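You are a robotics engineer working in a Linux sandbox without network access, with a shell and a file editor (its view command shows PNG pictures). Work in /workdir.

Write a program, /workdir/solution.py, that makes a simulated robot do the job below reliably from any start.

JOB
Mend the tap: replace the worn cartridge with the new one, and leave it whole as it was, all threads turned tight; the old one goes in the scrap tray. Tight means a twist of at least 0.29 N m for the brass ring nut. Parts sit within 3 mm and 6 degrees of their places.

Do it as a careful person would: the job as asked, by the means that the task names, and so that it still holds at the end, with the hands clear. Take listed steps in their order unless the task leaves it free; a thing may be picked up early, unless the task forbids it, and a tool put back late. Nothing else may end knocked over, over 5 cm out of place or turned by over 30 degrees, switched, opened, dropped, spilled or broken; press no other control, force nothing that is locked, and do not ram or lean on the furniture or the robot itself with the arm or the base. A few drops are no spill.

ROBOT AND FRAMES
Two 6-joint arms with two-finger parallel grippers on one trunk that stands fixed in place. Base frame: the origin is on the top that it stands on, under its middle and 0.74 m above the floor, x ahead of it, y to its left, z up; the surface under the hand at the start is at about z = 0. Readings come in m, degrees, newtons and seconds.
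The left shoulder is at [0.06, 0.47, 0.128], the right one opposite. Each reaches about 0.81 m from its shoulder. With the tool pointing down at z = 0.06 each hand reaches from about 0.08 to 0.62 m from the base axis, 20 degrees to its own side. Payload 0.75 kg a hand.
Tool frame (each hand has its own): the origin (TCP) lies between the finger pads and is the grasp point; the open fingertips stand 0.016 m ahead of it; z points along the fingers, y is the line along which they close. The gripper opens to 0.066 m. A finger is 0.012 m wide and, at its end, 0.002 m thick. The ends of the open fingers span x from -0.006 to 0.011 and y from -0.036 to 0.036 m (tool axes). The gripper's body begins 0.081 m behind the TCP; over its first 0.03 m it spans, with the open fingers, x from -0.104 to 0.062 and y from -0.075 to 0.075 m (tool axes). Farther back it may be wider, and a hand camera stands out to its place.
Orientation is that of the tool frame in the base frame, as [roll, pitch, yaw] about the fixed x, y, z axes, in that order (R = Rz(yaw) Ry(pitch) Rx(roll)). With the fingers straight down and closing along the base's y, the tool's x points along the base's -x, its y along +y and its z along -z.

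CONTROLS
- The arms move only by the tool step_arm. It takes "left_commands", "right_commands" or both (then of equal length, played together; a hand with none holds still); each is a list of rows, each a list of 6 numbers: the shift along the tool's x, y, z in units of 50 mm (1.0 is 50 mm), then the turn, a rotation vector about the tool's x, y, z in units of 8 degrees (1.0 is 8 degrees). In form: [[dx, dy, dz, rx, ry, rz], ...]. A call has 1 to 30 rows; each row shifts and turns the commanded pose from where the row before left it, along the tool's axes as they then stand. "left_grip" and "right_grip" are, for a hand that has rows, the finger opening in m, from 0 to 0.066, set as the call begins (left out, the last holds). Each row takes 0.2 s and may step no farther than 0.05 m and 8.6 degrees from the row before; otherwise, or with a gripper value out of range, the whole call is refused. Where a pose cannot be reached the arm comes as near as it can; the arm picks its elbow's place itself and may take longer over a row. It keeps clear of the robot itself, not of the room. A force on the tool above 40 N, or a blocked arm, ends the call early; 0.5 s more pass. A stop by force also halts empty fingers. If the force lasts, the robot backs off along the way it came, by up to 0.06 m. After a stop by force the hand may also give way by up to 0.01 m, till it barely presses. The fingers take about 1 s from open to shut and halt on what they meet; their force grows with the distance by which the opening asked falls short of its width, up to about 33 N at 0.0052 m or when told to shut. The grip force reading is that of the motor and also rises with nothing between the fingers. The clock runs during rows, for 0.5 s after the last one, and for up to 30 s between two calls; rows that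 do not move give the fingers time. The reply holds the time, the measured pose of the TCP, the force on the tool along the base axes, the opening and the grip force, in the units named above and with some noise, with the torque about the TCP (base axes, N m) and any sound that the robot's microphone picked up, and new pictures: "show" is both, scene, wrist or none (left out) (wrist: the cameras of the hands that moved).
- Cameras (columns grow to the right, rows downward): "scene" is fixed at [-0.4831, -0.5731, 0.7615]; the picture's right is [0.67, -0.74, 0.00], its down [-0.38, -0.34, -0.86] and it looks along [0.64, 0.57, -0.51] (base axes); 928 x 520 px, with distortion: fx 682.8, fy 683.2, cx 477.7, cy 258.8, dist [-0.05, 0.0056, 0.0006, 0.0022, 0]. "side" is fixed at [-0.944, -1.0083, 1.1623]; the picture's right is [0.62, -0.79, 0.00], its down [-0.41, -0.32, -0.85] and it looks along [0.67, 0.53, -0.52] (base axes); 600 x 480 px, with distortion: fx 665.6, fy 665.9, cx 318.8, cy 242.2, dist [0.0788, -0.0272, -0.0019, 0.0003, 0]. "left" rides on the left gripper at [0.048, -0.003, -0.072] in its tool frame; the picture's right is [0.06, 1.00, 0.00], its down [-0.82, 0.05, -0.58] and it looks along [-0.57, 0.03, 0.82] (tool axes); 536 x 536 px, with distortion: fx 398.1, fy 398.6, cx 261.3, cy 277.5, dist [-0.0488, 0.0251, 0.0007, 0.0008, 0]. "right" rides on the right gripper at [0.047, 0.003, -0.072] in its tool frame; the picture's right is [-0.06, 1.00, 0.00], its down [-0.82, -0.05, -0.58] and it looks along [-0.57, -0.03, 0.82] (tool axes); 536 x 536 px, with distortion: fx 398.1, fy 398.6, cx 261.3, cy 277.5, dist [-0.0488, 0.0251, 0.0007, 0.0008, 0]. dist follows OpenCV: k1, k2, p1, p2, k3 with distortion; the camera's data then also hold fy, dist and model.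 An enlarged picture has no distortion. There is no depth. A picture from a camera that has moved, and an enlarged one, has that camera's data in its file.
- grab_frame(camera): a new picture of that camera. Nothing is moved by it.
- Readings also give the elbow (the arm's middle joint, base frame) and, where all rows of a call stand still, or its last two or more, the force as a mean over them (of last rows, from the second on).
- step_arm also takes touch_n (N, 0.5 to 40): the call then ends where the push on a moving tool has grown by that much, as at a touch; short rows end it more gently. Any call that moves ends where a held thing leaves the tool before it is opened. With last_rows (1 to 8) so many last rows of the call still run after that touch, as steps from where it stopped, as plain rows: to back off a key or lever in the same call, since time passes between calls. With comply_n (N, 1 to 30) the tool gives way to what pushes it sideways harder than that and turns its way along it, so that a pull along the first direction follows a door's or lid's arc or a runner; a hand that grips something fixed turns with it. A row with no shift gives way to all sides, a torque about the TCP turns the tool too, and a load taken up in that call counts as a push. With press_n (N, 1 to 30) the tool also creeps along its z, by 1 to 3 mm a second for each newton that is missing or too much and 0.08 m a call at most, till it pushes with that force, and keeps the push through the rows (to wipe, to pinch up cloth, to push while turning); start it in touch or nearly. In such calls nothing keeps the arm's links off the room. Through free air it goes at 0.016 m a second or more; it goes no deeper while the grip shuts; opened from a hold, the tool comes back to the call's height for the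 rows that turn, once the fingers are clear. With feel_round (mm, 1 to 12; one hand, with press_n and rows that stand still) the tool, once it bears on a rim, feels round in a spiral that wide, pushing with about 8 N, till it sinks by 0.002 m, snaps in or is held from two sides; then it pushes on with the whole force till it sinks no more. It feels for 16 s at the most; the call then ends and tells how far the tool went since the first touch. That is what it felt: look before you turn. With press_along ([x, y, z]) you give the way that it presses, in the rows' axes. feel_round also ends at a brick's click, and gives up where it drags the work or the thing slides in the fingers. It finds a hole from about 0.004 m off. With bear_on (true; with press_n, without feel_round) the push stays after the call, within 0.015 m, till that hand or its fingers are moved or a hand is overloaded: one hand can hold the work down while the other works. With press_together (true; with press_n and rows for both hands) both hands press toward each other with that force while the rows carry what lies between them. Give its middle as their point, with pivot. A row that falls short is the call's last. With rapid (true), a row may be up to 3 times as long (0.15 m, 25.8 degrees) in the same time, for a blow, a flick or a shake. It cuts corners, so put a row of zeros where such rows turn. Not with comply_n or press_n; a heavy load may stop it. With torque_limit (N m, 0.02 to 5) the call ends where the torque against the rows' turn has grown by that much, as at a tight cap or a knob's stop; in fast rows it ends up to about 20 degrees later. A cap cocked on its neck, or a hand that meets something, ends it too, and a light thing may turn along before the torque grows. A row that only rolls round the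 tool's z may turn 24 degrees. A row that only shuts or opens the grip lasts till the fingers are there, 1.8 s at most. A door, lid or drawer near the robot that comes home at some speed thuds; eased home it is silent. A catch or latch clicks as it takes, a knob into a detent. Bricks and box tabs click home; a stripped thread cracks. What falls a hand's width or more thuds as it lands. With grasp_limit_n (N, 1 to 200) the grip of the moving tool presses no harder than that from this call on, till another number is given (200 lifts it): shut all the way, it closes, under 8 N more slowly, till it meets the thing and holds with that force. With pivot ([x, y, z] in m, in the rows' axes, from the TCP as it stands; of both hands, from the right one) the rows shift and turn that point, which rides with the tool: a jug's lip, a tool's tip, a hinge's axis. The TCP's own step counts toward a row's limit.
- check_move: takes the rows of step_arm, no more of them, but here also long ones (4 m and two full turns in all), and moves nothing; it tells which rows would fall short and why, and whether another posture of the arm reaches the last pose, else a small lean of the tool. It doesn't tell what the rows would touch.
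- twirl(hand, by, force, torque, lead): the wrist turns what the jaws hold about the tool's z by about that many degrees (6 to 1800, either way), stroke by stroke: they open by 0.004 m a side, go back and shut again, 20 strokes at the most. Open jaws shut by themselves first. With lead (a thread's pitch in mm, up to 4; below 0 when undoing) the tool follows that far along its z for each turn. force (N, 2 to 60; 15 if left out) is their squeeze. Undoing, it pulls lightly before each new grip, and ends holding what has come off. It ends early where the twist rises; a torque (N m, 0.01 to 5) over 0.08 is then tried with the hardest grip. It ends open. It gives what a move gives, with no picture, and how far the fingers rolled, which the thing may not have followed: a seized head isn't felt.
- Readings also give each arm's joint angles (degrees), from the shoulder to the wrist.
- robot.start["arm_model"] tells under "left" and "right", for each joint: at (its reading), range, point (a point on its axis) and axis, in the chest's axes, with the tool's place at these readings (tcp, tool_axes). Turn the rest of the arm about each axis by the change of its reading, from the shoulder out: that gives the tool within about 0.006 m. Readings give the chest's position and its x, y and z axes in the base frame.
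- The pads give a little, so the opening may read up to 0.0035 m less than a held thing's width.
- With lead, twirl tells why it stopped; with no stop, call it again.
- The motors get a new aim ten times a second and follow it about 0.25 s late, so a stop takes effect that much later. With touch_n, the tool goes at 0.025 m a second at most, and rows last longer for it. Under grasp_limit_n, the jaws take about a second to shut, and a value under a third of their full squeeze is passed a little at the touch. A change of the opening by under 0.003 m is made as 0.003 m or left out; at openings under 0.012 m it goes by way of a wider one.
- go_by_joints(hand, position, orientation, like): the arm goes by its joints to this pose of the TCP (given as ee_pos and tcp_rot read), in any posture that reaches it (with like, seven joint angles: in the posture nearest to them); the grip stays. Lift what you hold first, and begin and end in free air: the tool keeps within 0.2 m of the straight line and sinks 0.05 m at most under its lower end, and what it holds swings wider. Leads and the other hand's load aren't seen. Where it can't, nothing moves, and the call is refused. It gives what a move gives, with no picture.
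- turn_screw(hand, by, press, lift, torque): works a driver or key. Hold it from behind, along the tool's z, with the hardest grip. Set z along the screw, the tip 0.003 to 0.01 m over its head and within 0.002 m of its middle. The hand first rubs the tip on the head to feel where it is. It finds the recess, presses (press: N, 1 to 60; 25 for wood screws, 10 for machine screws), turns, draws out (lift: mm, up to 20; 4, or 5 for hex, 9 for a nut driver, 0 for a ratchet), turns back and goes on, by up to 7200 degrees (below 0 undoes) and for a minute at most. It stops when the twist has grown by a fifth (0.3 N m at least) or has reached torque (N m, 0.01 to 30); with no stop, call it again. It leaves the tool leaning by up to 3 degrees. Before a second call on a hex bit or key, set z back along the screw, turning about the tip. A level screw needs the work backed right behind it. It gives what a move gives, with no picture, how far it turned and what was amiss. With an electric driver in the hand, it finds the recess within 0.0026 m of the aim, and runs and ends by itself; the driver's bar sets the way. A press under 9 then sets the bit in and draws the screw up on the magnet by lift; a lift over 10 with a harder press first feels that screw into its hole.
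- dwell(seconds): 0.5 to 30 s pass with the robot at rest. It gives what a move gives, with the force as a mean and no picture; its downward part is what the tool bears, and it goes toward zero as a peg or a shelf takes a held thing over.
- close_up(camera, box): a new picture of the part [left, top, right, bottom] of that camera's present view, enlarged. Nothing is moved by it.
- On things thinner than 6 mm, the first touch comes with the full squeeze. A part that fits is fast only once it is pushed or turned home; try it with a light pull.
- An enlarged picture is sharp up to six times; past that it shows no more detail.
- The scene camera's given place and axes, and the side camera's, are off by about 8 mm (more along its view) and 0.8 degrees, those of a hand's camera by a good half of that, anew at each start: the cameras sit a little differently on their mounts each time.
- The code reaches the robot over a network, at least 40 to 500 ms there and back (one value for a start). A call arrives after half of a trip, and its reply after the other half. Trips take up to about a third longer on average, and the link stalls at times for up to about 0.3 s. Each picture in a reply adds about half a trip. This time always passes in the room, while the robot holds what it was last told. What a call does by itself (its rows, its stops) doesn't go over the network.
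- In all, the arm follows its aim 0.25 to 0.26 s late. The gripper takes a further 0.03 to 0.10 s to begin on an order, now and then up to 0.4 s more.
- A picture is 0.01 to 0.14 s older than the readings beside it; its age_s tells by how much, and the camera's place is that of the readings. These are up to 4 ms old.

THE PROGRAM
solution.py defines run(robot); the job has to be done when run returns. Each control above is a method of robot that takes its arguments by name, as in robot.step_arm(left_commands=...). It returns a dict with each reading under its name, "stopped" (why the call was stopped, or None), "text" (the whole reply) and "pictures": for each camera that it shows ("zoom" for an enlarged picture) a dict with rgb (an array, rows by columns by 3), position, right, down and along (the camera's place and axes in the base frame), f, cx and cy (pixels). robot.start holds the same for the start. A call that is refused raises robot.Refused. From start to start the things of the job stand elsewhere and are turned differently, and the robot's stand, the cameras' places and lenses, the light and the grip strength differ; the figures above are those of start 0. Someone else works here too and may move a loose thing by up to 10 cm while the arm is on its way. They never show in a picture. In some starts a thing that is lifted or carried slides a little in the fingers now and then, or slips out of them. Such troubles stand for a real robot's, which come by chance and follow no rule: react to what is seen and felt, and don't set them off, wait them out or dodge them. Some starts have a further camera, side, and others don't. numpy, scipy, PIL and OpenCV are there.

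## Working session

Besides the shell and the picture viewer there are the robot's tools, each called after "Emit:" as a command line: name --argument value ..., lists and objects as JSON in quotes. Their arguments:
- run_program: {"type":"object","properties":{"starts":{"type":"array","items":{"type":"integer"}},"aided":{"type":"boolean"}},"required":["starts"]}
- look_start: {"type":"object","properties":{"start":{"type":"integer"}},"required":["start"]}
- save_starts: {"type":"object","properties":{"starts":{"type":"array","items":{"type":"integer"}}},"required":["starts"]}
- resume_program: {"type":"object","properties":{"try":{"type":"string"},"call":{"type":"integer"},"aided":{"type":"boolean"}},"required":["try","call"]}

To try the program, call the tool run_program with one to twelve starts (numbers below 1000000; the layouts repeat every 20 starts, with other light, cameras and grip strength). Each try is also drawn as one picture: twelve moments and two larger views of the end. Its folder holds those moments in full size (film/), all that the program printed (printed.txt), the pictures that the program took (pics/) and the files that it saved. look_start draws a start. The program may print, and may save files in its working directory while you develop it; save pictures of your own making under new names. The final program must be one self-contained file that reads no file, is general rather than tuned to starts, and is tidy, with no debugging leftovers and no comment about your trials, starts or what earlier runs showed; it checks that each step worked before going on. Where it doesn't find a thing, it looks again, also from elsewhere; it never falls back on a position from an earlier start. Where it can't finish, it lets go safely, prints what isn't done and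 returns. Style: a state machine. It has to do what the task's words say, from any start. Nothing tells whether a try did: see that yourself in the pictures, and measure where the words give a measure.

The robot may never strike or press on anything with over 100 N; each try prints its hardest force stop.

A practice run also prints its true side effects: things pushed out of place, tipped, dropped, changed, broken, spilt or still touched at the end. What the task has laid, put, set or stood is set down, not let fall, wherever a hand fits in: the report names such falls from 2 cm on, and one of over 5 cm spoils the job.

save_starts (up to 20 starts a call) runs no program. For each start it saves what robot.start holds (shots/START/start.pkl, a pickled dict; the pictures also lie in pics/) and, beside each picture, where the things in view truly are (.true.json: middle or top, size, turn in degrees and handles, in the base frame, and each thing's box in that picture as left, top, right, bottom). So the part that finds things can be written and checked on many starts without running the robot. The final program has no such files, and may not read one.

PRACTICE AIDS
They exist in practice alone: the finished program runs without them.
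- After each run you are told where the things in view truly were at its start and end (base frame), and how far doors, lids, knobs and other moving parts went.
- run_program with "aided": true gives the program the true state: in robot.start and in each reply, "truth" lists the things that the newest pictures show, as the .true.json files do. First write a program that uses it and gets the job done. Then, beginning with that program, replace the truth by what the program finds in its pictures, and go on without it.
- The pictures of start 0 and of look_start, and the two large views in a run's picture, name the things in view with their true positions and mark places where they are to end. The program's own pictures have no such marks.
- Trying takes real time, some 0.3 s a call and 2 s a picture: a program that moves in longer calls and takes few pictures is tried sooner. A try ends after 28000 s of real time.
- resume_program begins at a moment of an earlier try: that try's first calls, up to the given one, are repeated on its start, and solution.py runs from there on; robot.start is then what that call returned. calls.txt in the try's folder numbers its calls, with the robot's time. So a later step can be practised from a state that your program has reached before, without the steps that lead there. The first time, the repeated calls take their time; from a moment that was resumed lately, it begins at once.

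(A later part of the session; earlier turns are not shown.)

```bash
cd /workdir; cat src/j_job.py
```

```text
# ---------------------------------------------------------------- the job

NUT_PITCH = 0.00133
NUT_TWIST = 0.48        # N m beyond the wrist's own friction; the job asks for 0.29
LEAST_NUT_TWIST = 0.36


class Mender(Scout):
    """The state machine: each state does one step, checks it and names the next state."""

    TRIES, VISITS = 4, 14   # how often a state may fail, and come up at all, for one part
    REMEDIES = {"press_home": "take_off", "screw_on": "unscrew", "tighten": "screw_on"}

    def __init__(self, robot):
        super().__init__(robot)
        waists = ((0.022, 0.034), (0.047, 0.0226))
        self.old = Part("worn cartridge", 0.082, 0.025, 0.056, 0.0226, waists)
        self.new = Part("new cartridge", 0.082, 0.025, 0.056, 0.0226, waists, prod=0.027, ledge=0.037)
        self.nut = Part("ring nut", 0.103, 0.004, 0.019, 0.048, [(0.011, 0.048)], ends=0.018)
        self.lever = Part("lever", 0.140, 0.002, 0.023, 0.0473, prod=0.028)
        self.button = Part("button", 0.160, 0.002, 0.0255, 0.0203, [(0.012, 0.0203)], ends=0.0, prod=0.012)
        ring = Part("white ring", 0.123, 0.0, 0.0178, 0.0408, [(0.0065, 0.0408)], ends=0.015)
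        dome = Part("dome", 0.100, 0.002, 0.032, 0.053, [(0.019, 0.053)], ends=0.02, prod=0.032)
        self.build = [self.new, self.nut, ring, dome, self.lever, self.button]
        self.stack = [self.old] + self.build[1:]    # what is on the tap, from the bottom up
        self.worker = None      # the arm that works at the tap
        self.part = None        # the part in hand, or next in line
        self.failed = None      # the state that last failed

    def run(self):
        state, visits, failures = "look_round", Counter(), Counter()
        while state != "done":
            key = (state, self.part)
            visits[key] += 1
            if visits[key] > self.VISITS or failures[key] >= self.TRIES:
                state = "give_up"
            try:
                state = getattr(self, state)()
            except Trouble as trouble:
                print(f"{state}: {trouble}")
                failures[key] += 1
                self.failed, state = state, "recover" if self.part else "look_round"

    # ------------------------------------------------------------ where things are

    def seat(self, part):
        return self.tap @ upright(UP * part.seat, part.yaw)

    def put(self, part, pose):
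        part.pose, part.grip = pose, None
        self.room.set_part(part)

    def place_tap(self):
        self.room.set_tap(self.tap)
        for part in self.stack:
            self.put(part, self.seat(part))

    def on_tap(self):
        return ["tap"] + [part.name for part in self.stack]

    def stack_top(self):
        return max([COLLAR_TOP] + [part.seat + part.shape.height for part in self.stack if part is not self.part])

    def over_tap(self, pose):
        return apart(pose, self.tap) < 0.045 and pose[2, 3] > 0.07

    def scrapped(self):
        """Whether the worn cartridge lies in the tray."""
        if self.tray is None or self.old in self.stack or self.old.grip:
            return False
        corners = apply(inverse(self.tray) @ self.old.pose, self.old.shape.hull)
        return (abs(corners[:, :2]) < TRAY[:2]).all() and corners[:, 2].min() < TRAY[2] - 0.01

    def next_part(self):
        """The part whose turn it is, or None when all is done."""
        if self.old in self.stack:
            return self.stack[-1]
        if not self.scrapped():
            return self.old
        return next((part for part in self.build if part not in self.stack), None)

    def planner(self):
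        arms = sorted(self.arms, key=lambda arm: arm is not self.worker)
        return Planner(self.room, self.part, arms, self.tap, self.tray if self.part is self.old else None)

    # ------------------------------------------------------------ states: taking stock

    def look_round(self):
        self.sweep_table()
        return "find_tap"

    def find_tap(self):
        """Go over each red spot that may be the tap's button, until the whole tap shows below it."""
        spots = [(tap_under(view, point, YAWS, 0)[0], point) for view in self.views()
                 for point in view.buttons() if self.in_reach(point)]
        for point in [point for _, point in sorted(spots, key=lambda spot: -spot[0])][:5] + self.tiles():
            arm = self.use(self.nearest(point))
            view = self.look_at(np.r_[point[:2], 0.1], SAFE_HEIGHT - 0.1, 0.05)
            for button in view.buttons() if view else []:
                score, tap = tap_under(view, button, span(175 * DEG, 9 * DEG), 8 * DEG)
                fit = Fit(view, tap_outline, tap, spread_of(0.01, 3 * DEG), reaches=(6, 4, 2.5, 2))
                if score > 0.5 and fit.share > 0.6 and arm.found_mount is not None:
                    self.survey = Survey(self.arms, upright(button, yaw_of(fit.pose)))
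                    self.survey.add(arm, view, fit)
                    return "calibrate"
        raise Trouble("the tap is not found")

    def calibrate(self):
        """Look at the tap from several sides with each hand, until each sees it where it expects it."""
        self.worker = min(self.arms,
                          key=lambda arm: norm(arm.chain.shoulder - self.tap[:3, 3]) - 0.05 * (arm is self.arm))
        rounds = ((0, 0.21, 0.05), (-55, 0.16, 0.04), (0, 0.15, 0.08), (55, 0.16, 0.04), (0, 0.19, 0.17),
                  (0, 0.12, 0.26), (0, 0.14, 0.03))
        closer = ((110, 0.14, 0.02), (55, 0.125, 0), (-55, 0.125, 0), (-110, 0.14, 0.02), (0, 0.12, 0))
        for arm in sorted(self.arms, key=lambda arm: arm is not self.worker):
            self.use(arm)
            seen = [self.sight_tap(*each) for each in (rounds + closer if arm is self.worker else rounds)]
            if arm is self.worker and (sum(miss < 0.05 for miss in seen) < 5 or min(seen[-3:]) > 0.0015):
                raise Trouble("the hand does not see the tap where it should")
        return "take_stock"

    def sight_tap(self, roll, distance, back):
        """Add one sight of the tap; returns how far its top was from where it was expected."""
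        self.place_tap()
        view = self.look_at(self.tap[:3, 3] + UP * 0.1, distance, back, rolls=(roll,))
        if view is None or self.arm.found_mount is None:
            return np.inf
        top, doubt = apply(self.tap, UP * BUTTON_TOP), self.survey.doubt(self.arm)
        starts = [self.tap] + [tap_under(view, button, yaw_of(self.tap) + span(24 * DEG, 6 * DEG), 8 * DEG)[1]
                               for button in view.buttons() if norm(button - top) < 0.07]
        swings = frame(top) @ nudges(roll=span(3 * DEG, 3 * DEG), pitch=span(3 * DEG, 3 * DEG)) @ frame(-top)
        fit = max((Fit(view, tap_outline, self.tap, 4 * doubt, swing @ start, reaches=(8, 5, 3, 2))
                   for start in starts for swing in swings), key=lambda fit: fit.share)
        if fit.share < 0.6:
            return np.inf
        self.survey.add(self.arm, view, fit)
        return norm((apply(fit.pose, UP * BUTTON_TOP) - top)[:2])

    def take_stock(self):
        """Chart the leaflet and the bare table, find the tray and the new cartridge, and note how the lever stands."""
        self.place_tap()
        leaflet, score = find_leaflet(self.views(fixed=False))
        if score > 0.2:
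            self.room.set_leaflet(leaflet)
        self.room.chart(self.views(), self.tap)
        for point in self.glimpses(self.trays)[:1]:
            self.tray = upright(point)
        for point in self.glimpses(lambda view: view.blobs(view.coloured(BLUE), 0.028, 0.04))[:1]:
            self.put(self.new, upright(point))
        self.seek_tray()
        self.put(self.new, self.seek(self.new))
        self.lever.yaw = self.lever_yaw()
        self.place_tap()
        return "plan"

    def lever_yaw(self):
        """How the lever on the tap is turned from the spout's line; a turn too small to be measured counts as none."""
        arm, seat = self.use(self.worker), self.tap @ frame(UP * self.lever.seat)
        rolls = [wrap(yaw_of(seat) + side - arm.chain.bearing(seat[:3, 3])) / DEG for side in (np.pi, 2.4, -2.4)]
        view = self.look_at(seat[:3, 3] + UP * 0.02, 0.1, 0.0, rolls)
        if view is None:
            raise Trouble("the hand cannot look at the lever")
        poses = seat @ nudges(yaw=span(60 * DEG, 0.5 * DEG))
        yaw = yaw_of(inverse(seat) @ search(view, self.lever.shape.seen_in(seat, seat), poses, nudges(), 0.001)[1])
        return yaw if abs(yaw) > 2.7 * DEG else 0.0

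    def plan(self):
        last, self.part, self.failed = self.part, self.next_part(), None
        if self.part is None:
            return "finish"
        if self.part is not last:
            self.part.stops.clear()
        if self.part in self.stack:
            return "unscrew" if self.part is self.nut else "take_off"
        if self.part is self.button and self.lever.shape is SHAPES["lever with button"]:
            self.lever.shape = SHAPES["lever"]
            self.stack.append(self.button)
            self.place_tap()
            return "press_home"
        return "pick_up"

    # ------------------------------------------------------------ holding parts

    def come_round(self, tool):
        """Bring the open fingers round the part."""
        arm = self.arm
        arm.settle(backed(tool, 0.02), 0.001)
        arm.move(tool, stride=0.005)
        arm.settle(tool)
        arm.relax()

    def clasp(self, tool, grip):
        """Shut the fingers on the part that the tool pose was meant for, and check by its width that they have it."""
        arm, part = self.arm, self.part
        arm.grip(0.0)
        if abs(arm.width - grip.width) > 0.003:
            raise Trouble(f"the fingers do not have the {part.name}")
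        offset = apply(inverse(tool), arm.pose[:3, 3]) * [1, 0, 1]
        self.hold(Grip(grip.pose @ frame(offset), grip.width))

    def hold(self, grip):
        part = self.part
        part.grip = part.taken = grip
        self.arm.load = part.load(grip)
        self.room.solids.pop(part.name, None)

    def held_pose(self):
        return self.arm.pose @ inverse(self.part.grip.pose)

    def lift(self):
        """Raise the held part clear of what it lay on; off the tap it is drawn briskly, lest its catch takes again."""
        arm, part = self.arm, self.part
        tool, rise = arm.pose, 0.03
        if self.over_tap(self.held_pose()):
            foot = part.shape.lowest(self.held_pose())
            if foot < part.seat + part.bite + 0.004:
                if arm.push(raised(tool, part.seat + part.bite + 0.006 - foot), 25, stride=0.009) > 0.002:
                    raise Trouble(f"the {part.name} does not come off")
                arm.ease(tool)
            rise = self.stack_top() + 0.014 - foot
        if part in self.stack:
            self.stack.remove(part)
        arm.move(arm.chain.drawn_in(raised(tool, max(rise, 0.0))), stride=0.007)

    def gauge(self):
        """See how the part now sits in the fingers; says whether it has slid."""
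        arm, part = self.arm, self.part
        if arm.width < 0.002:
            raise Trouble(f"the {part.name} has left the fingers")
        share, pose, slid = find_held(arm.look(), part.shape, arm.pose, arm.pose @ inverse(part.taken.pose))
        if share < SEEN:
            return False
        part.grip = Grip(inverse(pose) @ arm.pose, part.grip.width)
        part.taken = part.grip if slid else part.taken
        arm.load = part.load(part.grip)
        return slid

    def let_go(self, pose):
        """Open the fingers round the part, which stays at that pose, and back clear of it."""
        arm, part, grip = self.arm, self.part, self.part.grip
        arm.grip(grip.opening)
        arm.load = NO_POINTS
        self.put(part, pose)
        arm.move(backed(arm.pose, part.hover(grip)), stride=0.008)

    # ------------------------------------------------------------ states: taking the tap apart

    def stance(self, tools, opening, load=NO_POINTS):
        """The best of these tool poses at the tap."""
        tool = self.room.best(self.use(self.worker), tools, opening, load, skip=self.on_tap())
        if tool is None:
            raise Trouble(f"the hand cannot get at the {self.part.name} on the tap")
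        return tool

    def take_off(self):
        part, grip = self.part, self.part.straight
        tool = self.stance(part.tools(part.pose, grip), grip.opening)
        height = max(self.stack_top() + TIP + 0.014, tool[2, 3] + part.hover(grip))
        self.room.travel(self.arm, at_height(tool, height), grip.opening)
        self.come_round(tool)
        self.clasp(tool, grip)
        self.lift()
        if part is self.button and self.lever_follows(tool):
            self.carry_lever(tool)
        self.gauge()
        return "lay_down"

    def lever_follows(self, tool):
        """Whether the lever has come along with the button, which was taken at that tool pose."""
        arm, lever = self.arm, self.lever
        arm.move(raised(tool, 0.05), stride=0.01)
        view = arm.look()
        seated, along = (find_part(view, lever.shape, raised(lever.pose, rise), 0.003)[0].share
                         for rise in (0.0, arm.pose[2, 3] - tool[2, 3]))
        return along > max(seated, SEEN)

    def carry_lever(self, tool):
        """The button sits too fast to come out: it stays in the lever, and the two go as one part."""
        self.button.grip, self.part = None, self.lever
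        self.lever.shape = SHAPES["lever with button"]
        self.stack.remove(self.lever)
        self.hold(Grip(inverse(self.lever.pose) @ tool, self.button.straight.width))

    def stroke(self):
        """The widest range of headings in which the hand can turn the nut."""
        headings = self.worker.chain.bearing(self.tap[:3, 3]) + span(110 * DEG, 10 * DEG)
        tools = [hand_down(apply(self.seat(self.nut), UP * self.nut.grasp), heading) for heading in headings]
        best, clear = [], []
        for heading, gap in zip(headings, self.room.clearances(self.worker, tools, OPEN, skip=self.on_tap())):
            clear = clear + [heading] if gap > 0.008 else []
            best = max(best, clear, key=len)
        if len(best) < 7:
            raise Trouble("there is no room to turn the ring nut")
        return best[0], best[-1]

    def nut_tool(self, heading):
        return hand_down(self.nut.pose[:3, 3] + UP * self.nut.grasp, heading)

    def take_nut(self, heading):
        """Take hold of the nut on the tap; returns the tool's pose."""
        arm, tool = self.use(self.worker), self.nut_tool(heading)
        if norm(arm.pose[:3, 3] - tool[:3, 3]) < 0.008:
            arm.grip(OPEN)
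            arm.move(tool)
            arm.settle(tool, 0.0008)
            arm.relax()
        else:
            self.room.travel(arm, at_height(tool, self.stack_top() + TIP + 0.014), OPEN)
            self.come_round(tool)
        self.clasp(tool, self.nut.straight)
        return tool

    def turn_nut(self, angle, pace, limit):
        """Turn the held nut; returns how far it went and whether the twist grew by `limit`, which ends that."""
        arm, nut = self.arm, self.nut
        before = arm.q[5]
        stopped = arm.spin(angle, pace, torque_limit=limit)
        turned = arm.chain.sense * (arm.q[5] - before)
        height = nut.pose[2, 3] + NUT_PITCH * turned / (2 * np.pi)
        nut.pose = at_height(self.tap, np.clip(height, nut.seat, nut.seat + nut.bite))
        return abs(turned), stopped

    def unscrew(self):
        """Undo the nut stroke by stroke, trying it with a light pull after each."""
        low, high = self.stroke()
        for _ in range(int(2200 * DEG / (high - low))):
            self.take_nut(low)
            if self.turn_nut(15 * DEG, 3 * DEG, 1.5)[1] or self.turn_nut(high - low - 15 * DEG, 8 * DEG, 1.5)[1]:
                raise Trouble("the ring nut does not turn")
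            tool = self.nut_tool(high)
            if self.arm.push(raised(tool, 0.008), 8) < 0.002:
                self.arm.ease(tool)
                self.lift()
                self.gauge()
                return "lay_down"
            self.arm.relax()
        raise Trouble("the ring nut does not come off")

    # ------------------------------------------------------------ states: parts on the table

    def find(self):
        self.put(self.part, self.seek(self.part))
        return "pick_up" if self.over_tap(self.part.pose) else "plan"

    def fit_to_go_on(self):
        """Whether the held part is due on the tap, and is held from straight above by the worker."""
        part = self.part
        return part is self.next_part() and part is not self.old and self.arm is self.worker \
            and part.grip.pose[2, 2] < -np.cos(9 * DEG) and abs(self.arm.width - part.straight.width) < 0.003 \
            and norm(step_of(inverse(part.straight.pose) @ part.grip.pose)[:3]) < 0.008 \
            and (part is not self.lever or part.grip.pose[1, 1] < -0.9)

    def pick_up(self):
        part = self.part
        arm, grip, tool = self.planner().way(due=part is self.next_part())
        hover = part.hover(grip)
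        self.room.travel(self.use(arm), backed(tool, hover + 0.02), grip.opening)
        for doubt in (0.02, 0.004):
            fit, pose = find_part(arm.look(), part.shape, tool @ inverse(grip.pose), doubt)
            if fit.share < SEEN:
                return "find"
            self.put(part, pose)
            tool = pose @ grip.pose
            arm.settle(backed(tool, hover), 0.0015)
        self.come_round(tool)
        self.clasp(tool, grip)
        self.lift()
        self.gauge()
        return "put_on" if self.fit_to_go_on() else "lay_down"

    def place_for(self):
        """The tool pose that sets the held part down: in the tray if it belongs there and the hand gets there."""
        arm, part = self.arm, self.part
        if part is self.old and self.planner().into_tray(arm, part.grip) is not None:
            self.seek_tray()
            tool = self.planner().into_tray(arm, part.grip)
            if tool is not None:
                return raised(tool, -0.006)
        tool = self.planner().setting(arm, part.grip)
        if tool is None:
            raise Trouble(f"there is no place for the {part.name}")
        return tool

    def lay_down(self):
        arm, part = self.arm, self.part
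        tool = self.place_for()
        pose = tool @ inverse(part.grip.pose)
        self.room.travel(arm, raised(tool, 0.045 if part is self.old else 0.025))
        if self.gauge():
            return "lay_down"
        tool = pose @ part.grip.pose
        arm.settle(raised(tool, 0.017), 0.002)
        if not 0.001 < arm.push(raised(tool, -0.02), 4, stride=0.0025) < 0.033:
            raise Trouble(f"the {part.name} does not meet the table where it should")
        arm.relax()
        part.stops.append(pose)
        enough = SURE if self.failed or lean_of(tool) > 9 * DEG else SEEN
        self.let_go(frame(np.minimum(self.held_pose()[:3, 3], [1, 1, pose[2, 3] + 0.002]), pose[:3, :3]))
        if tilt_of(pose) > DEG or find_part(arm.look(), part.shape, part.pose, 0.004)[0].share < enough:
            return "find"
        if part is self.old and self.scrapped():
            self.seek_tray()
        return "plan"

    # ------------------------------------------------------------ states: building the tap up

    def put_on(self):
        """Lower the held part onto the tap until it rests on its seat, its thread or its catch."""
        arm, part = self.arm, self.part
        tool = self.stance(part.tools(self.seat(part), part.grip), part.grip.opening, arm.load)
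        seat = tool @ inverse(part.grip.pose)
        self.room.travel(arm, at_height(seat, self.stack_top() + 0.014) @ part.grip.pose)
        for x, y in ((0, 0), (1, 0), (-1, 0), (0, 1), (0, -1)):
            self.gauge()
            if not self.fit_to_go_on():
                return "lay_down"
            tool = seat @ frame([0.0015 * x, 0.0015 * y, 0]) @ part.grip.pose
            arm.settle(raised(tool, self.stack_top() + 0.007 - part.seat), 0.0005, part.grasp)
            arm.heard = ""
            arm.push(raised(tool, -0.005), 7)
            if self.held_pose()[2, 3] < part.seat + part.bite + 0.0028:
                break
            arm.ease(tool)
            arm.move(raised(tool, self.stack_top() + 0.012 - part.seat), stride=0.005)
        else:
            raise Trouble(f"the {part.name} does not go on")
        if part.prod:
            arm.push(raised(tool, -0.005), 18, "snap", 0.002)
        arm.ease(tool)
        self.stack.append(part)
        if part is self.nut:
            part.pose = raised(self.seat(part), part.bite)
            return "screw_on"
        self.let_go(self.seat(part))
        return "press_home" if part.prod and "snap" not in arm.heard else "inspect"

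    def press_home(self):
        """Press on the part's top with the fingertips until it snaps in or sits at its height."""
        part = self.part
        prod = hand_down(UP * (part.seat + part.ledge + TIP), 0) @ frame([-0.0034, 0, 0])
        tool = self.stance(round_about(self.tap[:3, 3], prod), part.prod)
        arm, clear = self.arm, raised(tool, part.bite + part.shape.height - part.ledge + 0.012)
        self.room.travel(arm, clear, part.prod)
        arm.settle(raised(tool, part.bite + 0.008))
        arm.push(raised(tool, -0.005), 27, "snap", 0.002)
        proud = arm.pose[2, 3] - tool[2, 3]
        arm.ease(tool)
        arm.move(clear, stride=0.008)
        if "snap" not in arm.heard and proud > 0.0012:
            raise Trouble(f"the {part.name} does not go home")
        return "inspect"

    def inspect(self):
        """See that the part is on its seat and turned as it was."""
        part, seat = self.part, self.seat(self.part)
        fit, pose = find_part(self.arm.look(), part.shape, seat, 0.006)
        askew = part is self.lever and abs(yaw_of(inverse(seat) @ pose)) > 4 * DEG
        if fit.share < SEEN or apart(pose, seat) > 0.005 or askew:
            self.stack.remove(part)
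            raise Trouble(f"the {part.name} does not show on its seat")
        return "plan"

    def screw_on(self):
        """Run the nut down its thread until the twist rises; if it does so early, the nut is cocked."""
        low, high = self.stroke()
        for _ in range(int(1700 * DEG / (high - low)) + 2):
            tool = self.take_nut(high)
            self.arm.move(raised(tool, -0.002), force=2.0)
            angle, stopped = self.turn_nut(low - high, 4 * DEG, 0.15)
            if stopped and self.nut.pose[2, 3] < self.nut.seat + 0.4 * self.nut.bite:
                return "tighten"
            if stopped and angle < 20 * DEG:
                break
        raise Trouble("the ring nut does not run down its thread")

    def tighten(self):
        arm, nut = self.arm, self.nut
        low, high = self.stroke()
        nut.pose = self.seat(nut)
        tool = self.take_nut(min(high, (low + high) / 2 + 40 * DEG))
        arm.grip(OPEN)
        arm.spin(-6 * DEG, 2 * DEG, hold=2)
        friction, twist = abs(arm.twist), 0.0
        self.clasp(tool, nut.straight)
        for _ in range(40):
            arm.spin(-1.5 * DEG, 2 * DEG, hold=2)
            twist = max(twist, abs(arm.twist) - friction)
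            if twist > NUT_TWIST:
                break
        arm.relax()
        self.let_go(self.seat(nut))
        if twist < LEAST_NUT_TWIST:
            raise Trouble("the ring nut does not get tight")
        return "plan"

    # ------------------------------------------------------------ states: after a failed step, and the end

    def still_holds(self):
        """Whether the fingers carry the part; what else they have shut on at the tap belongs to the tap."""
        arm, part = self.arm, self.part
        if part.grip is None or part in self.stack:
            return False
        arm.grip(0.0)
        return abs(arm.width - part.grip.width) < 0.003 or arm.width > 0.002 and not self.over_tap(arm.pose)

    def recover(self):
        """Get the hand clear, with the part if it still has it, and go on from where the part now is."""
        arm, part = self.arm, self.part
        if self.still_holds():
            if self.failed == "lay_down" and arm.pose[2, 3] < 0.1:
                self.room.rule_out(self.held_pose()[:3, 3])
            self.lift()
            return "lay_down"
        if part.grip:
            self.put(part, part.pose if part in self.stack else self.held_pose())
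        arm.load = NO_POINTS
        if arm.pose[2, 3] < 0.25:
            arm.grip(min(OPEN, arm.width + 0.022))
            arm.move(arm.chain.drawn_in(backed(arm.pose, 0.07)), stride=0.008)
        return self.REMEDIES.get(self.failed, "plan") if part in self.stack else "find"

    def finish(self):
        for arm in self.arms:
            self.park(arm)
        print("The tap is mended and the worn cartridge is in the scrap tray.")
        return "done"

    def give_up(self):
        """Set down what is held, take the hands away and say what is left to do."""
        with suppress(Trouble):
            state = self.recover() if self.part else None
            for _ in range(self.TRIES):
                state = self.lay_down() if state == "lay_down" else None
        if self.part and self.part.grip:
            with suppress(Trouble):
                self.arm.push(at_height(self.arm.pose, 0.0), 4, stride=0.005)
            with suppress(Trouble):
                self.let_go(self.held_pose())
        for arm in self.arms:
            with suppress(Trouble):
                self.park(arm)
        undone = ["the worn cartridge is still in the tap"] * (self.old in self.stack)
        undone += ["the worn cartridge is not in the scrap tray"] * (not self.scrapped())
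        undone += [f"the {part.name} is not on the tap" for part in self.build if part not in self.stack]
        undone += [f"the {part.name} may not be home" for part in self.stack if part is self.part]
        print("Not done: " + "; ".join(undone) + ".")
        return "done"


def run(robot):
    Mender(robot).run()
```

```bash
cd /workdir; cat src/h_scout.py src/e_survey.py
```

```text
# ---------------------------------------------------------------- looking for things

ANY_ROLL = (0, -45, 45, -90, 90)
# The shares of a part's outline that confirm it where it is expected, make a place worth a try, and settle a search.
SEEN, LIKELY, SURE = 0.35, 0.42, 0.58


class Scout:
    """Both arms in their room, and the searches that they make with their cameras."""

    def __init__(self, robot):
        self.robot = robot
        self.arms = [Arm(robot, hand) for hand in ("left", "right")]
        self.room = Room(self.arms)
        self.arm = None         # the one at work
        self.sights = []        # the pictures of the last look round, with arm and joint angles
        self.survey = self.tray = None

    @property
    def tap(self):
        return self.survey.tap

    @staticmethod
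    def lookout(arm, swing):
        """A pose high over the arm's own side, swung toward the table's middle."""
        bearing = -np.sign(arm.chain.shoulder[1]) * swing * DEG
        return at_height(hand_down(arm.chain.shoulder + 0.24 * toward(bearing), bearing), SAFE_HEIGHT + 0.01)

    def park(self, arm):
        home = self.lookout(arm, 0)
        if norm(arm.pose[:3, 3] - home[:3, 3]) > 0.04:
            self.room.travel(arm, home)

    def use(self, arm):
        """Make this the arm at work, with the other one out of its way."""
        for other in self.arms:
            if other is not arm:
                self.park(other)
        self.arm = arm
        return arm

    def nearest(self, point):
        return min(self.arms, key=lambda arm: norm(arm.chain.shoulder - point))

    def in_reach(self, point):
        return 0.11 < norm((self.nearest(point).chain.shoulder - point)[:2]) < 0.7 and point[0] < self.room.wall

    def outlooks(self, arm, point, distance, back, rolls=ANY_ROLL):
        """The tool poses from which the arm can look at the point, the best first."""
        tools = vantages(arm, point, distance, back, rolls)
        return list(self.room.ranked(arm, tools, OPEN, arm.load, need=0.02, back=0))

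    def watcher(self, point, distance):
        """Set an arm to look at a point: the one at work, unless the other can do so much better."""
        def fitness(arm):
            return len(self.outlooks(arm, point, distance, 0.04)) * (1 + (arm is self.arm)) + (arm is self.arm)

        if not len(self.arm.load):
            self.use(max(self.arms, key=fitness))

    def look_at(self, point, distance, back, rolls=ANY_ROLL):
        """A picture of the point by the arm at work, or None if it has no way to see it."""
        arm = self.arm
        tools = self.outlooks(arm, point, distance, back, rolls)
        tools.sort(key=lambda tool: not self.room.sees((tool @ arm.mount)[:3, 3], point))
        tool = next((tool for tool in tools[:4] if self.room.route(arm, tool, OPEN)), None)
        if tool is None:
            return None
        self.room.travel(arm, tool, OPEN)
        view = arm.look()
        view.hide(apply(arm.pose, arm.load))
        return view

    def look_around(self, point):
        """Pictures of the point from up to three sides."""
        self.watcher(point, 0.15)
        sides = ((80, 55, 105, 135), (0, 25, -25), (-80, -55, -105, -135))
        views = [view for view in (self.look_at(point, 0.15, 0.05, rolls) for rolls in sides) if view]
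        if len(views) < 2:
            views.append(self.look_at(point, 0.25, 0.05))
        return [view for view in views if view]

    def sweep_table(self):
        for arm in self.arms:
            self.park(arm)
        self.sights = [(View(self.robot.grab_frame(camera=name)["pictures"][name]), None, None)
                       for name in ("scene", "side") if name in self.robot.start["pictures"]]
        for arm in self.arms:
            for swing in (0, 30, 60, 90):
                self.room.travel(arm, self.lookout(arm, swing), OPEN)
                self.sights.append((arm.look(), arm, arm.q))
            self.park(arm)

    def views(self, fixed=True):
        """The pictures of the last look round, placed by the calibration as it now stands."""
        for view, arm, q in self.sights:
            if arm:
                view.pose = arm.pose_at(q) @ arm.mount
        return [view for view, arm, _ in self.sights if arm or fixed]

    def glimpses(self, spots, fixed=True):
        """Places within reach at which `spots(view)` finds something in the last look round, the likeliest first."""
        points = [point * [1, 1, 0] for view in self.views(fixed)[::-1] for point in spots(view)
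                  if self.in_reach(point)]
        places = []
        for point in sorted(points, key=lambda point: -sum(norm(point - other) < 0.05 for other in points)):
            if all(norm(point - place) > 0.08 for place in places):
                places.append(point)
        return places

    def tiles(self):
        """Places that cover the table round the arms."""
        points = grid((0.25, 0.08, 0.42, -0.08, 0.58), (0, 0.18, -0.18, 0.36, -0.36, 0.54, -0.54), (0.0,))
        return [point for point in points if self.in_reach(point) and self.room.distances(point + UP * 0.2) > 0]

    @staticmethod
    def trays(view):
        return view.blobs(view.coloured(YELLOW), 0.015, 0.11)

    def seek_tray(self):
        """Look for the tray where it last was, then where its colour shows in a new look round, then all over."""
        def leads():
            if self.tray is not None:
                yield from ((self.tray[:3, 3], rolls) for rolls in ((0, -45, 45), (90, 60), (-90, -60)))
            self.sweep_table()
            yield from ((point, ANY_ROLL) for point in self.glimpses(self.trays)[:4] + self.tiles())

        for point, rolls in leads():
            self.watcher(point, 0.25)
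            view = self.look_at(point, 0.25, 0.02, rolls)
            if view:
                score, tray = find_tray(view, upright(point), 0.12)
                if score > 0.55:
                    self.tray = tray
                    self.room.set_tray(tray)
                    return
        raise Trouble("the scrap tray is not found")

    def strays_near(self, point, shape):
        """The places round a point where something unknown of the shape's size lies, the nearest first."""
        self.watcher(point, 0.24)
        view = self.look_at(point, 0.24, 0.04)
        spots = [spot * [1, 1, 0] for spot in (self.room.strays(view, shape) if view else [point])]
        return sorted((spot for spot in spots if norm(spot - point) < 0.17 and self.in_reach(spot)),
                      key=lambda spot: norm(spot - point))[:3]

    def leads(self, part):
        """Where a part may be, as (point, poses there, doubt, depth, tilt), the likeliest first.

        These are: at and round its last place, wherever a new look round shows something, on the tap, in the tray,
        on the tap's plate, propped aslant at the places tried, and at last all over the table.
        """
        shape, tried = part.shape, []
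        doubt = 0.018 + norm(shape.middle[:2])

        def lying(spot):
            return spot + UP * 0.015, shape.strewn(shape.rests(), spot), doubt, 0.014, 0

        def on_table(points):
            for point in points:
                for spot in self.strays_near(point, shape):
                    if all(norm(spot - other) > 0.02 for other in tried):
                        tried.append(spot)
                        yield lying(spot)

        if part.pose is not None:
            last = apply(part.pose, shape.middle) * [1, 1, 0]
            if shape.lowest(part.pose) < 0.01:
                yield lying(last)
            yield from on_table([last])
        self.sweep_table()
        yield from on_table(self.glimpses(lambda view: self.room.strays(view, shape), fixed=False)[:5])
        top = self.tap[:3, 3] + UP * (part.seat + shape.height / 2 + 0.012)
        perches = [frame(top - apply(pose, UP * shape.height / 2)) @ pose for pose in shape.strewn(shape.perches(), 0)]
        yield top, perches, 0.02, 0.02, 4 * DEG
        shelves = [(self.tray[:3, 3] + UP * TRAY_FLOOR, 0.05), (self.tap[:3, 3] + UP * (part.seat + 0.007), 0.025)]
        shelves += [(corner, 0.035) for corner in apply(self.tap, grid((-0.04, 0.04), (-0.04, 0.04), PLATE[2:]))]
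        for point, reach in shelves:
            yield point + UP * 0.01, shape.strewn(shape.rests(), point), reach, 0.02, 0
        for spot in tried[:3]:
            yield spot + UP * 0.02, shape.strewn(shape.rests(), spot + UP * 0.008), doubt, 0.02, 12 * DEG
        yield from on_table(self.tiles())

    def seek(self, part):
        """Find a part, wherever and however it lies; returns its pose. A doubtful place is offered only once."""
        def middle(pose):
            return apply(pose, part.shape.middle)

        self.room.solids.pop(part.name, None)
        doubtful = []
        for point, *guesses in self.leads(part):
            views = self.look_around(point)
            share, pose = make_out(views, part.shape, *guesses) if views else (0.0, None)
            if share > SURE:
                return pose
            if share > LIKELY and all(norm(middle(pose) - middle(other)) > 0.02 for other in part.guesses):
                doubtful.append((share, pose))
        if not doubtful:
            raise Trouble(f"the {part.name} is not found")
        part.guesses.append(max(doubtful, key=lambda each: each[0])[1])
        return part.guesses[-1]


# ---------------------------------------------------------------- calibration on the tap

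def carry_over(pose):
    """The matrix that turns a nudge of frame A into the nudge of a frame that sits at `pose` in A."""
    back = inverse(pose)
    axes, cross = back[:3, :3], np.cross(np.eye(3), back[:3, 3])
    return np.block([[axes, cross @ axes], [np.zeros((3, 3)), axes]])


class Survey:
    """Joint errors, camera mounts and the tap's place, solved together from all sights of the tap."""

    SLACK = spread_of(0.0003, 0.08 * DEG)
    MOUNT_SPREAD = np.r_[[0.0003] * 3, [0.25 * DEG] * 3]
    SIZE = len(ARM_SPREAD) + 6

    def __init__(self, arms, tap):
        self.arms, self.sights = list(arms), []
        self.prior = np.r_[np.zeros(self.SIZE * len(self.arms)), tap[:2, 3], yaw_of(tap)]
        self.scale = np.r_[np.tile(np.r_[ARM_SPREAD, self.MOUNT_SPREAD], len(self.arms)), 0.03, 0.03, 10 * DEG]
        self.values = self.prior.copy()
        self.spread = np.diag(self.scale ** 2)

    @property
    def tap(self):
        return self.tap_for(self.values)

    @staticmethod
    def tap_for(values):
        return upright([values[-3], values[-2], 0], values[-1])

    def share(self, arm, values):
        first = self.SIZE * self.arms.index(arm)
        return values[first:first + self.SIZE]

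    def mount_for(self, arm, values):
        return raised(nudge(self.share(arm, values)[-6:]), TIP) @ raised(arm.found_mount, -TIP)

    def seen_from(self, arm, q, weight, values):
        tool = arm.chain.pose(q + Arm.bend(self.share(arm, values), weight))
        return inverse(tool @ self.mount_for(arm, values)) @ self.tap_for(values)

    def slack(self, arm, seen):
        over = carry_over(arm.mount @ seen)
        return over @ self.SLACK @ over.T

    def doubt(self, arm):
        """The covariance of where the arm's camera should see the tap now."""
        weight = arm.chain.weight(arm.q)
        seen = self.seen_from(arm, arm.q, weight, self.values)
        rates = jacobian(lambda v: step_of(inverse(seen) @ self.seen_from(arm, arm.q, weight, v)),
                         self.values, self.scale * 1e-3)
        return rates @ self.spread @ rates.T + self.slack(arm, seen)

    def add(self, arm, view, fit):
        seen = inverse(view.pose) @ fit.pose
        doubt = np.linalg.inv(fit.knowledge + np.linalg.inv(spread_of(0.1, 1.0))) + self.slack(arm, seen)
        self.sights.append((arm, arm.q, arm.chain.weight(arm.q), inverse(seen),
                            np.linalg.cholesky(np.linalg.inv(doubt)).T))

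        def misses(values):
            return np.concatenate([(values - self.prior) / self.scale] + [
                whiten @ step_of(back @ self.seen_from(who, q, weight, values))
                for who, q, weight, back, whiten in self.sights])

        solution = least_squares(misses, self.values, x_scale=self.scale, loss="soft_l1", f_scale=2.0, max_nfev=8)
        self.values = solution.x
        self.spread = np.linalg.inv(solution.jac.T @ solution.jac)
        for each in self.arms:
            if each.found_mount is not None:
                each.errors, each.mount = self.share(each, self.values)[:-6], self.mount_for(each, self.values)
```

```bash
cd /workdir; cat src/a_geo.py src/c_arm.py
```

```text
"""Mend the tap: strip it, scrap the worn cartridge, fit the new one and build it up again.

Each arm is calibrated against the tap with its hand camera. Things are located by fitting their outlines to the
pictures, contacts are made by feel, and a state machine (`Mender`) strings the steps together.
"""

from collections import Counter
from contextlib import suppress
from functools import lru_cache
from itertools import islice
from typing import NamedTuple

import cv2
import numpy as np
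from scipy.optimize import least_squares
from scipy.spatial import ConvexHull
from scipy.spatial.transform import Rotation

DEG = np.pi / 180
UP = np.array([0.0, 0.0, 1.0])


class Trouble(Exception):
    """A step did not work."""


# ---------------------------------------------------------------- poses (4 x 4 matrices)

def unit(v):
    return v / (np.linalg.norm(v, axis=-1, keepdims=True) + 1e-15)


def norm(v):
    return float(np.linalg.norm(v))


def turn(rotvec):
    return Rotation.from_rotvec(rotvec).as_matrix()


def turn_of(matrix):
    return Rotation.from_matrix(matrix).as_rotvec()


def wrap(angle):
    return (angle + np.pi) % (2 * np.pi) - np.pi


def frame(position=(0, 0, 0), axes=None):
    pose = np.eye(4)
    pose[:3, 3] = position
    if axes is not None:
        pose[:3, :3] = axes
    return pose


def inverse(pose):
    return frame(-pose[:3, :3].T @ pose[:3, 3], pose[:3, :3].T)


def apply(pose, points):
    return np.asarray(points) @ pose[:3, :3].T + pose[:3, 3]


def nudge(step):
    """The pose of a shift step[:3] and a rotation vector step[3:]."""
    return frame(step[:3], turn(step[3:]))


def step_of(pose):
    return np.r_[pose[:3, 3], turn_of(pose[:3, :3])]


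def raised(pose, height):
    return frame(UP * height) @ pose


def backed(tool, distance):
    return tool @ frame(-UP * distance)


def at_height(pose, height):
    return raised(pose, height - pose[2, 3])


def upright(position, yaw=0.0):
    return frame(position, turn(UP * yaw))


def yaw_of(pose):
    return np.arctan2(pose[1, 0], pose[0, 0])


def apart(one, other):
    """The level distance between two poses."""
    return norm(one[:2, 3] - other[:2, 3])


def hand_down(position, heading, lean=0.0):
    """Tool pose with the camera looking toward `heading`, the fingers leaning that way by `lean`."""
    return frame(position, turn(UP * heading) @ turn([0, np.pi - lean, 0]))


def heading_of(tool):
    return np.arctan2(-tool[0, 1], tool[1, 1])


def toward(heading):
    return np.array([np.cos(heading), np.sin(heading), 0.0])


def lean_of(pose):
    return np.arccos(min(1.0, abs(pose[2, 2])))


def tilt_of(pose):
    return np.arccos(np.clip(pose[2, 2], -1, 1))


def between(start, end, share):
    swing = turn_of(end[:3, :3] @ start[:3, :3].T)
    return frame(start[:3, 3] + share * (end[:3, 3] - start[:3, 3]), turn(swing * share) @ start[:3, :3])


def rigid(matrix):
    left, _, right = np.linalg.svd(matrix)
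    return left @ right


def jacobian(function, point, steps):
    base = function(point)
    return np.array([(function(point + step) - base) / norm(step) for step in np.diag(steps)]).T


def grid(*ranges):
    return np.stack(np.meshgrid(*ranges, indexing="ij"), -1).reshape(-1, len(ranges))


def span(reach, stride):
    """Evenly spaced values from -reach to reach, with 0 among them."""
    count = int(np.ceil(reach / stride - 1e-6))
    return np.linspace(-reach, reach, 2 * count + 1)


def nudges(x=(0,), y=(0,), z=(0,), roll=(0,), pitch=(0,), yaw=(0,)):
    """The poses of all combinations of the given shifts and turns."""
    steps = grid(x, y, z, roll, pitch, yaw).astype(float)
    poses = np.tile(np.eye(4), (len(steps), 1, 1))
    poses[:, :3, 3], poses[:, :3, :3] = steps[:, :3], turn(steps[:, 3:])
    return poses


def spread_of(shift, angle):
    """The covariance of a nudge."""
    return np.diag(np.r_[np.broadcast_to(shift, 3), np.broadcast_to(angle, 3)] ** 2)


# ---------------------------------------------------------------- arms

JOINTS = [0, 1, 3, 4, 5, 6]
STICTION = np.array([0.10, 0.58, 0.38, 0.15, 0.22, 0.12]) * DEG   # half width of each joint's dead band
STIFFNESS = np.array([100.0, 250.0, 280.0, 150.0, 250.0, 10.6])   # N m / rad
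LINK_MASSES = (0.8, 0.65, 0.7)
OPEN = 0.066
STILL = [0.0] * 6
NO_POINTS = np.zeros((0, 3))

# Spread of what is calibrated per arm: six joint offsets and three joint compliances.
ARM_SPREAD = np.r_[np.array([1, 2, 3, 3, 3, 7]) * DEG, np.array([0.3, 0.6, 1.5]) * DEG]


class Chain:
    """Kinematics of one arm."""

    def __init__(self, start, hand):
        model = start["arm_model"][hand]
        chest = frame(start["chest position"], rigid(np.array(start["chest axes"]).T))
        self.home = np.array(model["at"])[JOINTS] * DEG
        self.limits = np.array(model["range"])[JOINTS] * DEG
        self.points = apply(chest, np.array(model["point"])[JOINTS])
        self.axes = unit(np.array(model["axis"])[JOINTS] @ chest[:3, :3].T)
        self.tool = chest @ frame(model["tcp"], rigid(np.array(model["tool_axes"]).T))
        self.sense = -np.sign(self.axes[0, 2])      # the two arms are mirror images
        self.shoulder = self.points[1]
        self.hand_length = norm(self.tool[:3, 3] - self.points[4])
        self.length = norm(self.points[2] - self.points[1]) + norm(self.points[4] - self.points[2])

    def links(self, q):
        pose, points, axes = np.eye(4), [], []
        for point, axis, swing in zip(self.points, self.axes, turn(self.axes * (q - self.home)[:, None])):
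            points.append(apply(pose, point))
            axes.append(pose[:3, :3] @ axis)
            pose = pose @ frame(point - swing @ point, swing)
        return pose @ self.tool, np.array(points), np.array(axes)

    def pose(self, q):
        return self.links(q)[0]

    def rates(self, q):
        pose, points, axes = self.links(q)
        return np.r_[np.cross(axes, pose[:3, 3] - points).T, axes.T]

    def joints(self, target, q):
        for _ in range(30):
            pose = self.pose(q)
            miss = np.r_[target[:3, 3] - pose[:3, 3], turn_of(target[:3, :3] @ pose[:3, :3].T)]
            if norm(miss) < 1e-5:
                break
            rates = self.rates(q)
            step = np.linalg.solve(rates.T @ rates + 1e-5 * np.eye(6), rates.T @ miss)
            q = q + step / max(1.0, norm(step) / 0.4)
        return q

    def weight(self, q):
        """Gravity's torque on each joint."""
        pose, points, axes = self.links(q)
        middles = (0.3 * points[1] + 0.7 * points[2], (points[2] + points[4]) / 2, (points[4] + pose[:3, 3]) / 2)
        torque = np.zeros(6)
        for last, mass, middle in zip((1, 2, 4), LINK_MASSES, middles):
            share = (axes * np.cross(middle - points, -9.81 * mass * UP)).sum(1)
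            torque[:last + 1] += share[:last + 1]
        return torque

    def wrist(self, tool):
        """Where the wrist is, from the shoulder."""
        return tool[:3, 3] - self.hand_length * tool[:3, 2] - self.shoulder

    def stretch(self, tool):
        return norm(self.wrist(tool)) / self.length

    def bearing(self, point):
        return np.arctan2(point[1] - self.shoulder[1], point[0] - self.shoulder[0])

    def roll(self, tool):
        """About the angle of the last joint."""
        return wrap(heading_of(tool) - self.bearing(tool[:3, 3]))

    def posture(self, tool):
        """Rough joint angles for the pose, with the elbow up."""
        return np.array([-self.sense * self.bearing(tool[:3, 3]), 0.3, 1.3, 0, 1.5, self.sense * self.roll(tool)])

    def forearm(self, tool):
        """Points under the forearm."""
        wrist = self.wrist(tool)
        bend = self.length / 2 * np.sqrt(max(1 - self.stretch(tool) ** 2, 0))
        elbow = wrist / 2 + bend * unit(UP - unit(wrist) * unit(wrist)[2])
        return self.shoulder - 0.04 * UP + np.linspace(wrist, elbow, 10)

    def drawn_in(self, tool, stretch=0.95):
        """The pose, shifted level toward the shoulder until the arm is stretched no more than that."""
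        wrist = self.wrist(tool)
        excess = norm(wrist[:2]) - np.sqrt(max((stretch * self.length) ** 2 - wrist[2] ** 2, 0.04))
        return frame(-unit(wrist * [1, 1, 0]) * max(excess, 0)) @ tool

    def course(self, stops, stride):
        """Poses from stop to stop, swinging round the shoulder and rolling the way that the last joint can."""
        def split(tool):
            bearing, roll = self.bearing(tool[:3, 3]), self.roll(tool)
            return np.array([bearing, roll]), inverse(upright(self.shoulder, bearing)) @ tool @ upright(0, roll)

        poses = []
        for (first, start), (last, end) in zip(map(split, stops), map(split, stops[1:])):
            gap, (swing, spin) = step_of(inverse(start) @ end), last - first
            length = np.hypot(norm(gap[:3]), swing * max(start[0, 3], end[0, 3]))
            count = int(max(length / stride, (norm(gap[3:]) + abs(swing + spin)) / (7.5 * DEG))) + 1
            for share in np.arange(1, count + 1) / count:
                bearing, roll = first + share * (last - first)
                poses.append(upright(self.shoulder, bearing) @ between(start, end, share) @ upright(0, -roll))
        return poses


class Arm:
    """One arm with its camera, driven in the true frame: its readings are corrected by the calibration."""

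    def __init__(self, robot, hand):
        self.robot, self.hand = robot, hand
        self.chain = Chain(robot.start, hand)
        self.errors = np.zeros(len(ARM_SPREAD))
        self.heard, self.drag = "", None
        self.load = NO_POINTS       # corner points of what it holds, in the tool frame
        self.read(robot.start)
        self.mount = inverse(self.reading) @ View(robot.start["pictures"][hand]).pose
        self.found_mount = None
        self.aim = self.q.copy()
        self.droop = np.zeros(6)

    def read(self, reply):
        angles = np.array(reply[self.hand + "_tcp_rot"]) * DEG
        self.reading = frame(reply[self.hand + "_ee_pos"], Rotation.from_euler("xyz", angles).as_matrix())
        self.q = self.chain.joints(self.reading, np.array(reply[self.hand + "_joint angles"])[JOINTS] * DEG)
        self.width = reply[self.hand + "_width"]
        self.force = reply.get(self.hand + "_mean force", reply[self.hand + "_ft_force"])[2]
        self.twist = reply[self.hand + "_torque"][2]
        self.heard += "".join(line for line in reply["text"].splitlines() if line.startswith("heard"))
        return reply

    def look(self):
        view = View(self.robot.grab_frame(camera=self.hand)["pictures"][self.hand])
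        if self.found_mount is None:
            view.pose = self.mount
            self.found_mount = find_mount(view, np.eye(4), self.width)
            if self.found_mount is not None:
                self.mount = self.found_mount
        view.pose = self.pose @ self.mount
        hide_fingers(view, self.mount, self.width)
        return view

    @staticmethod
    def bend(errors, weight):
        return errors[:6] + np.r_[0, errors[6], errors[7], 0, errors[8], 0] * weight

    def pose_at(self, q):
        return self.chain.pose(q + self.bend(self.errors, self.chain.weight(q)))

    @property
    def pose(self):
        return self.pose_at(self.q)

    def joints_for(self, target, near):
        bend = self.bend(self.errors, self.chain.weight(near))
        true = self.chain.joints(target, near + bend)
        for _ in range(2):
            bend = self.bend(self.errors, self.chain.weight(true - bend))
        return true - bend

    def reaches(self, tool):
        if self.chain.stretch(tool) > 0.97 or norm(self.chain.wrist(tool)[:2]) < 0.16:
            return False
        q = self.joints_for(tool, self.chain.posture(tool))
        return (abs(q - self.chain.limits.mean(1)) < np.diff(self.chain.limits).ravel() / 2 - 4 * DEG).all() \
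            and abs(q[3]) < 70 * DEG and q[4] > 15 * DEG

    def neutral(self, q):
        """The aim at which no joint at q strains against its friction."""
        return q - self.chain.weight(q) * np.array([0, 0.18, 0.17, 0, 0, 0]) * DEG + self.droop

    def send(self, aims, grip=None, hold=0, **options):
        """Play joint aims as rows; says whether a torque limit ended them early."""
        rows, last = [], self.chain.pose(self.aim)
        for aim in aims:
            goal = self.chain.pose(aim)
            step = step_of(inverse(last) @ goal)
            count = int(max(norm(step[:3]) / 0.048, norm(step[3:]) / (8.4 * DEG))) + 1
            poses = [between(last, goal, i / count) for i in range(count + 1)]
            rows += [(step_of(inverse(a) @ b) / np.repeat([0.05, 8 * DEG], 3)).tolist()
                     for a, b in zip(poses, poses[1:])]
            last = goal
        rows += [STILL] * hold
        if grip is not None:
            options[self.hand + "_grip"] = float(grip)
        for first in range(0, len(rows), 30):
            options[self.hand + "_commands"] = rows[first:first + 30]
            try:
                stopped = self.read(self.robot.step_arm(**options))["stopped"]
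            except self.robot.Refused as refusal:
                raise Trouble(f"a move of the {self.hand} arm was refused: {refusal}") from None
            if stopped:
                self.forget_aim()
                if "torque_limit" in options:
                    return True
                raise Trouble(f"the {self.hand} arm was stopped: {stopped}")
        if len(aims):
            self.aim = aims[-1]
        return False

    def forget_aim(self):
        self.droop = np.zeros(6)
        self.aim = self.neutral(self.q)

    def move(self, *targets, stride=0.025, force=None, hold=1, **options):
        """Drive through the targets, leading each joint by its dead band.

        `force` is an upward force that the hand bears in a contact; the joints are aimed so that it does not bend
        the arm off its course. In free air, how far each joint droops is learnt instead.
        """
        start, q, side, aims = self.q, self.q, np.zeros(6), []
        for pose in self.chain.course([self.pose, *targets], stride):
            before, q = q, self.joints_for(pose, q)
            side = np.clip(side + (q - before) / (0.12 * DEG), -1, 1)
            aims.append(self.neutral(q) + side * STICTION - (force or 0) * self.chain.rates(q)[2] / STIFFNESS)
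        self.send(aims, hold=hold, **options)
        if force is not None:
            return
        self.drag, lag = None, self.aim - self.neutral(self.q)
        if abs(lag).max() > 4 * DEG:
            self.forget_aim()
        else:
            moved = (abs(self.q - start) > 0.15 * DEG) & (abs(side) > 0.9)
            self.droop += np.where(moved, 0.6 * (lag - side * STICTION), lag - np.clip(lag, -STICTION, STICTION))

    def settle(self, target, within=0.0006, ahead=0.0):
        """Correct, in free air, until the point `ahead` of the TCP is where it is at the target."""
        for _ in range(8):
            pose = self.pose
            gap = apply(pose, UP * ahead) - apply(target, UP * ahead)
            angle = norm(turn_of(target[:3, :3] @ pose[:3, :3].T))
            if norm(gap[:2]) < within and abs(gap[2]) < within + 0.0005 and angle < 0.6 * DEG:
                return
            self.move(target, stride=0.01)
        if norm(gap) > within + 0.004:
            raise Trouble(f"the {self.hand} hand does not get to its place")

    def push(self, target, limit, sound=None, stride=0.003):
        """Feel straight up or down to the target; ends early at the sound, or held up by `limit` newtons.

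        The first step down after free air tells how much of the force reading is the joints' own drag.
        Returns the distance left.
        """
        def left():
            return way * (target[2, 3] - self.pose[2, 3])

        way = np.sign(target[2, 3] - self.pose[2, 3])
        effort = 0.0 if self.drag is None else max(-way * self.force - self.drag - 4, 0.0)
        for _ in range(int(2 * left() / stride) + 30):
            before = left()
            if before < 0.0006 or sound and sound in self.heard:
                break
            self.move(raised(target, -way * max(before - stride, -0.001)), force=-way * effort, hold=2)
            if self.drag is None:
                self.drag = min(self.force, 8.0) if way < 0 else 3.0
            resistance, stalled = max(-way * self.force - self.drag, 0.0), before - left() < 0.2 * stride
            if stalled and (resistance >= limit or effort >= limit + 4) or resistance > limit + 9:
                break
            effort = min(max(resistance, effort + 1.0 if stalled else 0.0), effort + 2.5)
        return left()

    def ease(self, target):
        """Take the strain off what the hand bears on, at its present height, and line up with the target."""
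        for _ in range(2):
            self.move(at_height(target, self.pose[2, 3]), force=0.0)
        self.relax()

    def relax(self):
        self.send([self.neutral(self.q)])

    def spin(self, angle, pace, **options):
        """Turn the last joint, anticlockwise from above, by `pace` a row; says whether a torque limit ended it."""
        count, whole = int(np.ceil(abs(angle) / pace)), np.eye(6)[5] * self.chain.sense * angle
        return self.send([self.aim + whole * (i + 1) / count for i in range(count)], **options)

    def grip(self, opening):
        self.send([], grip=opening, hold=5)
```

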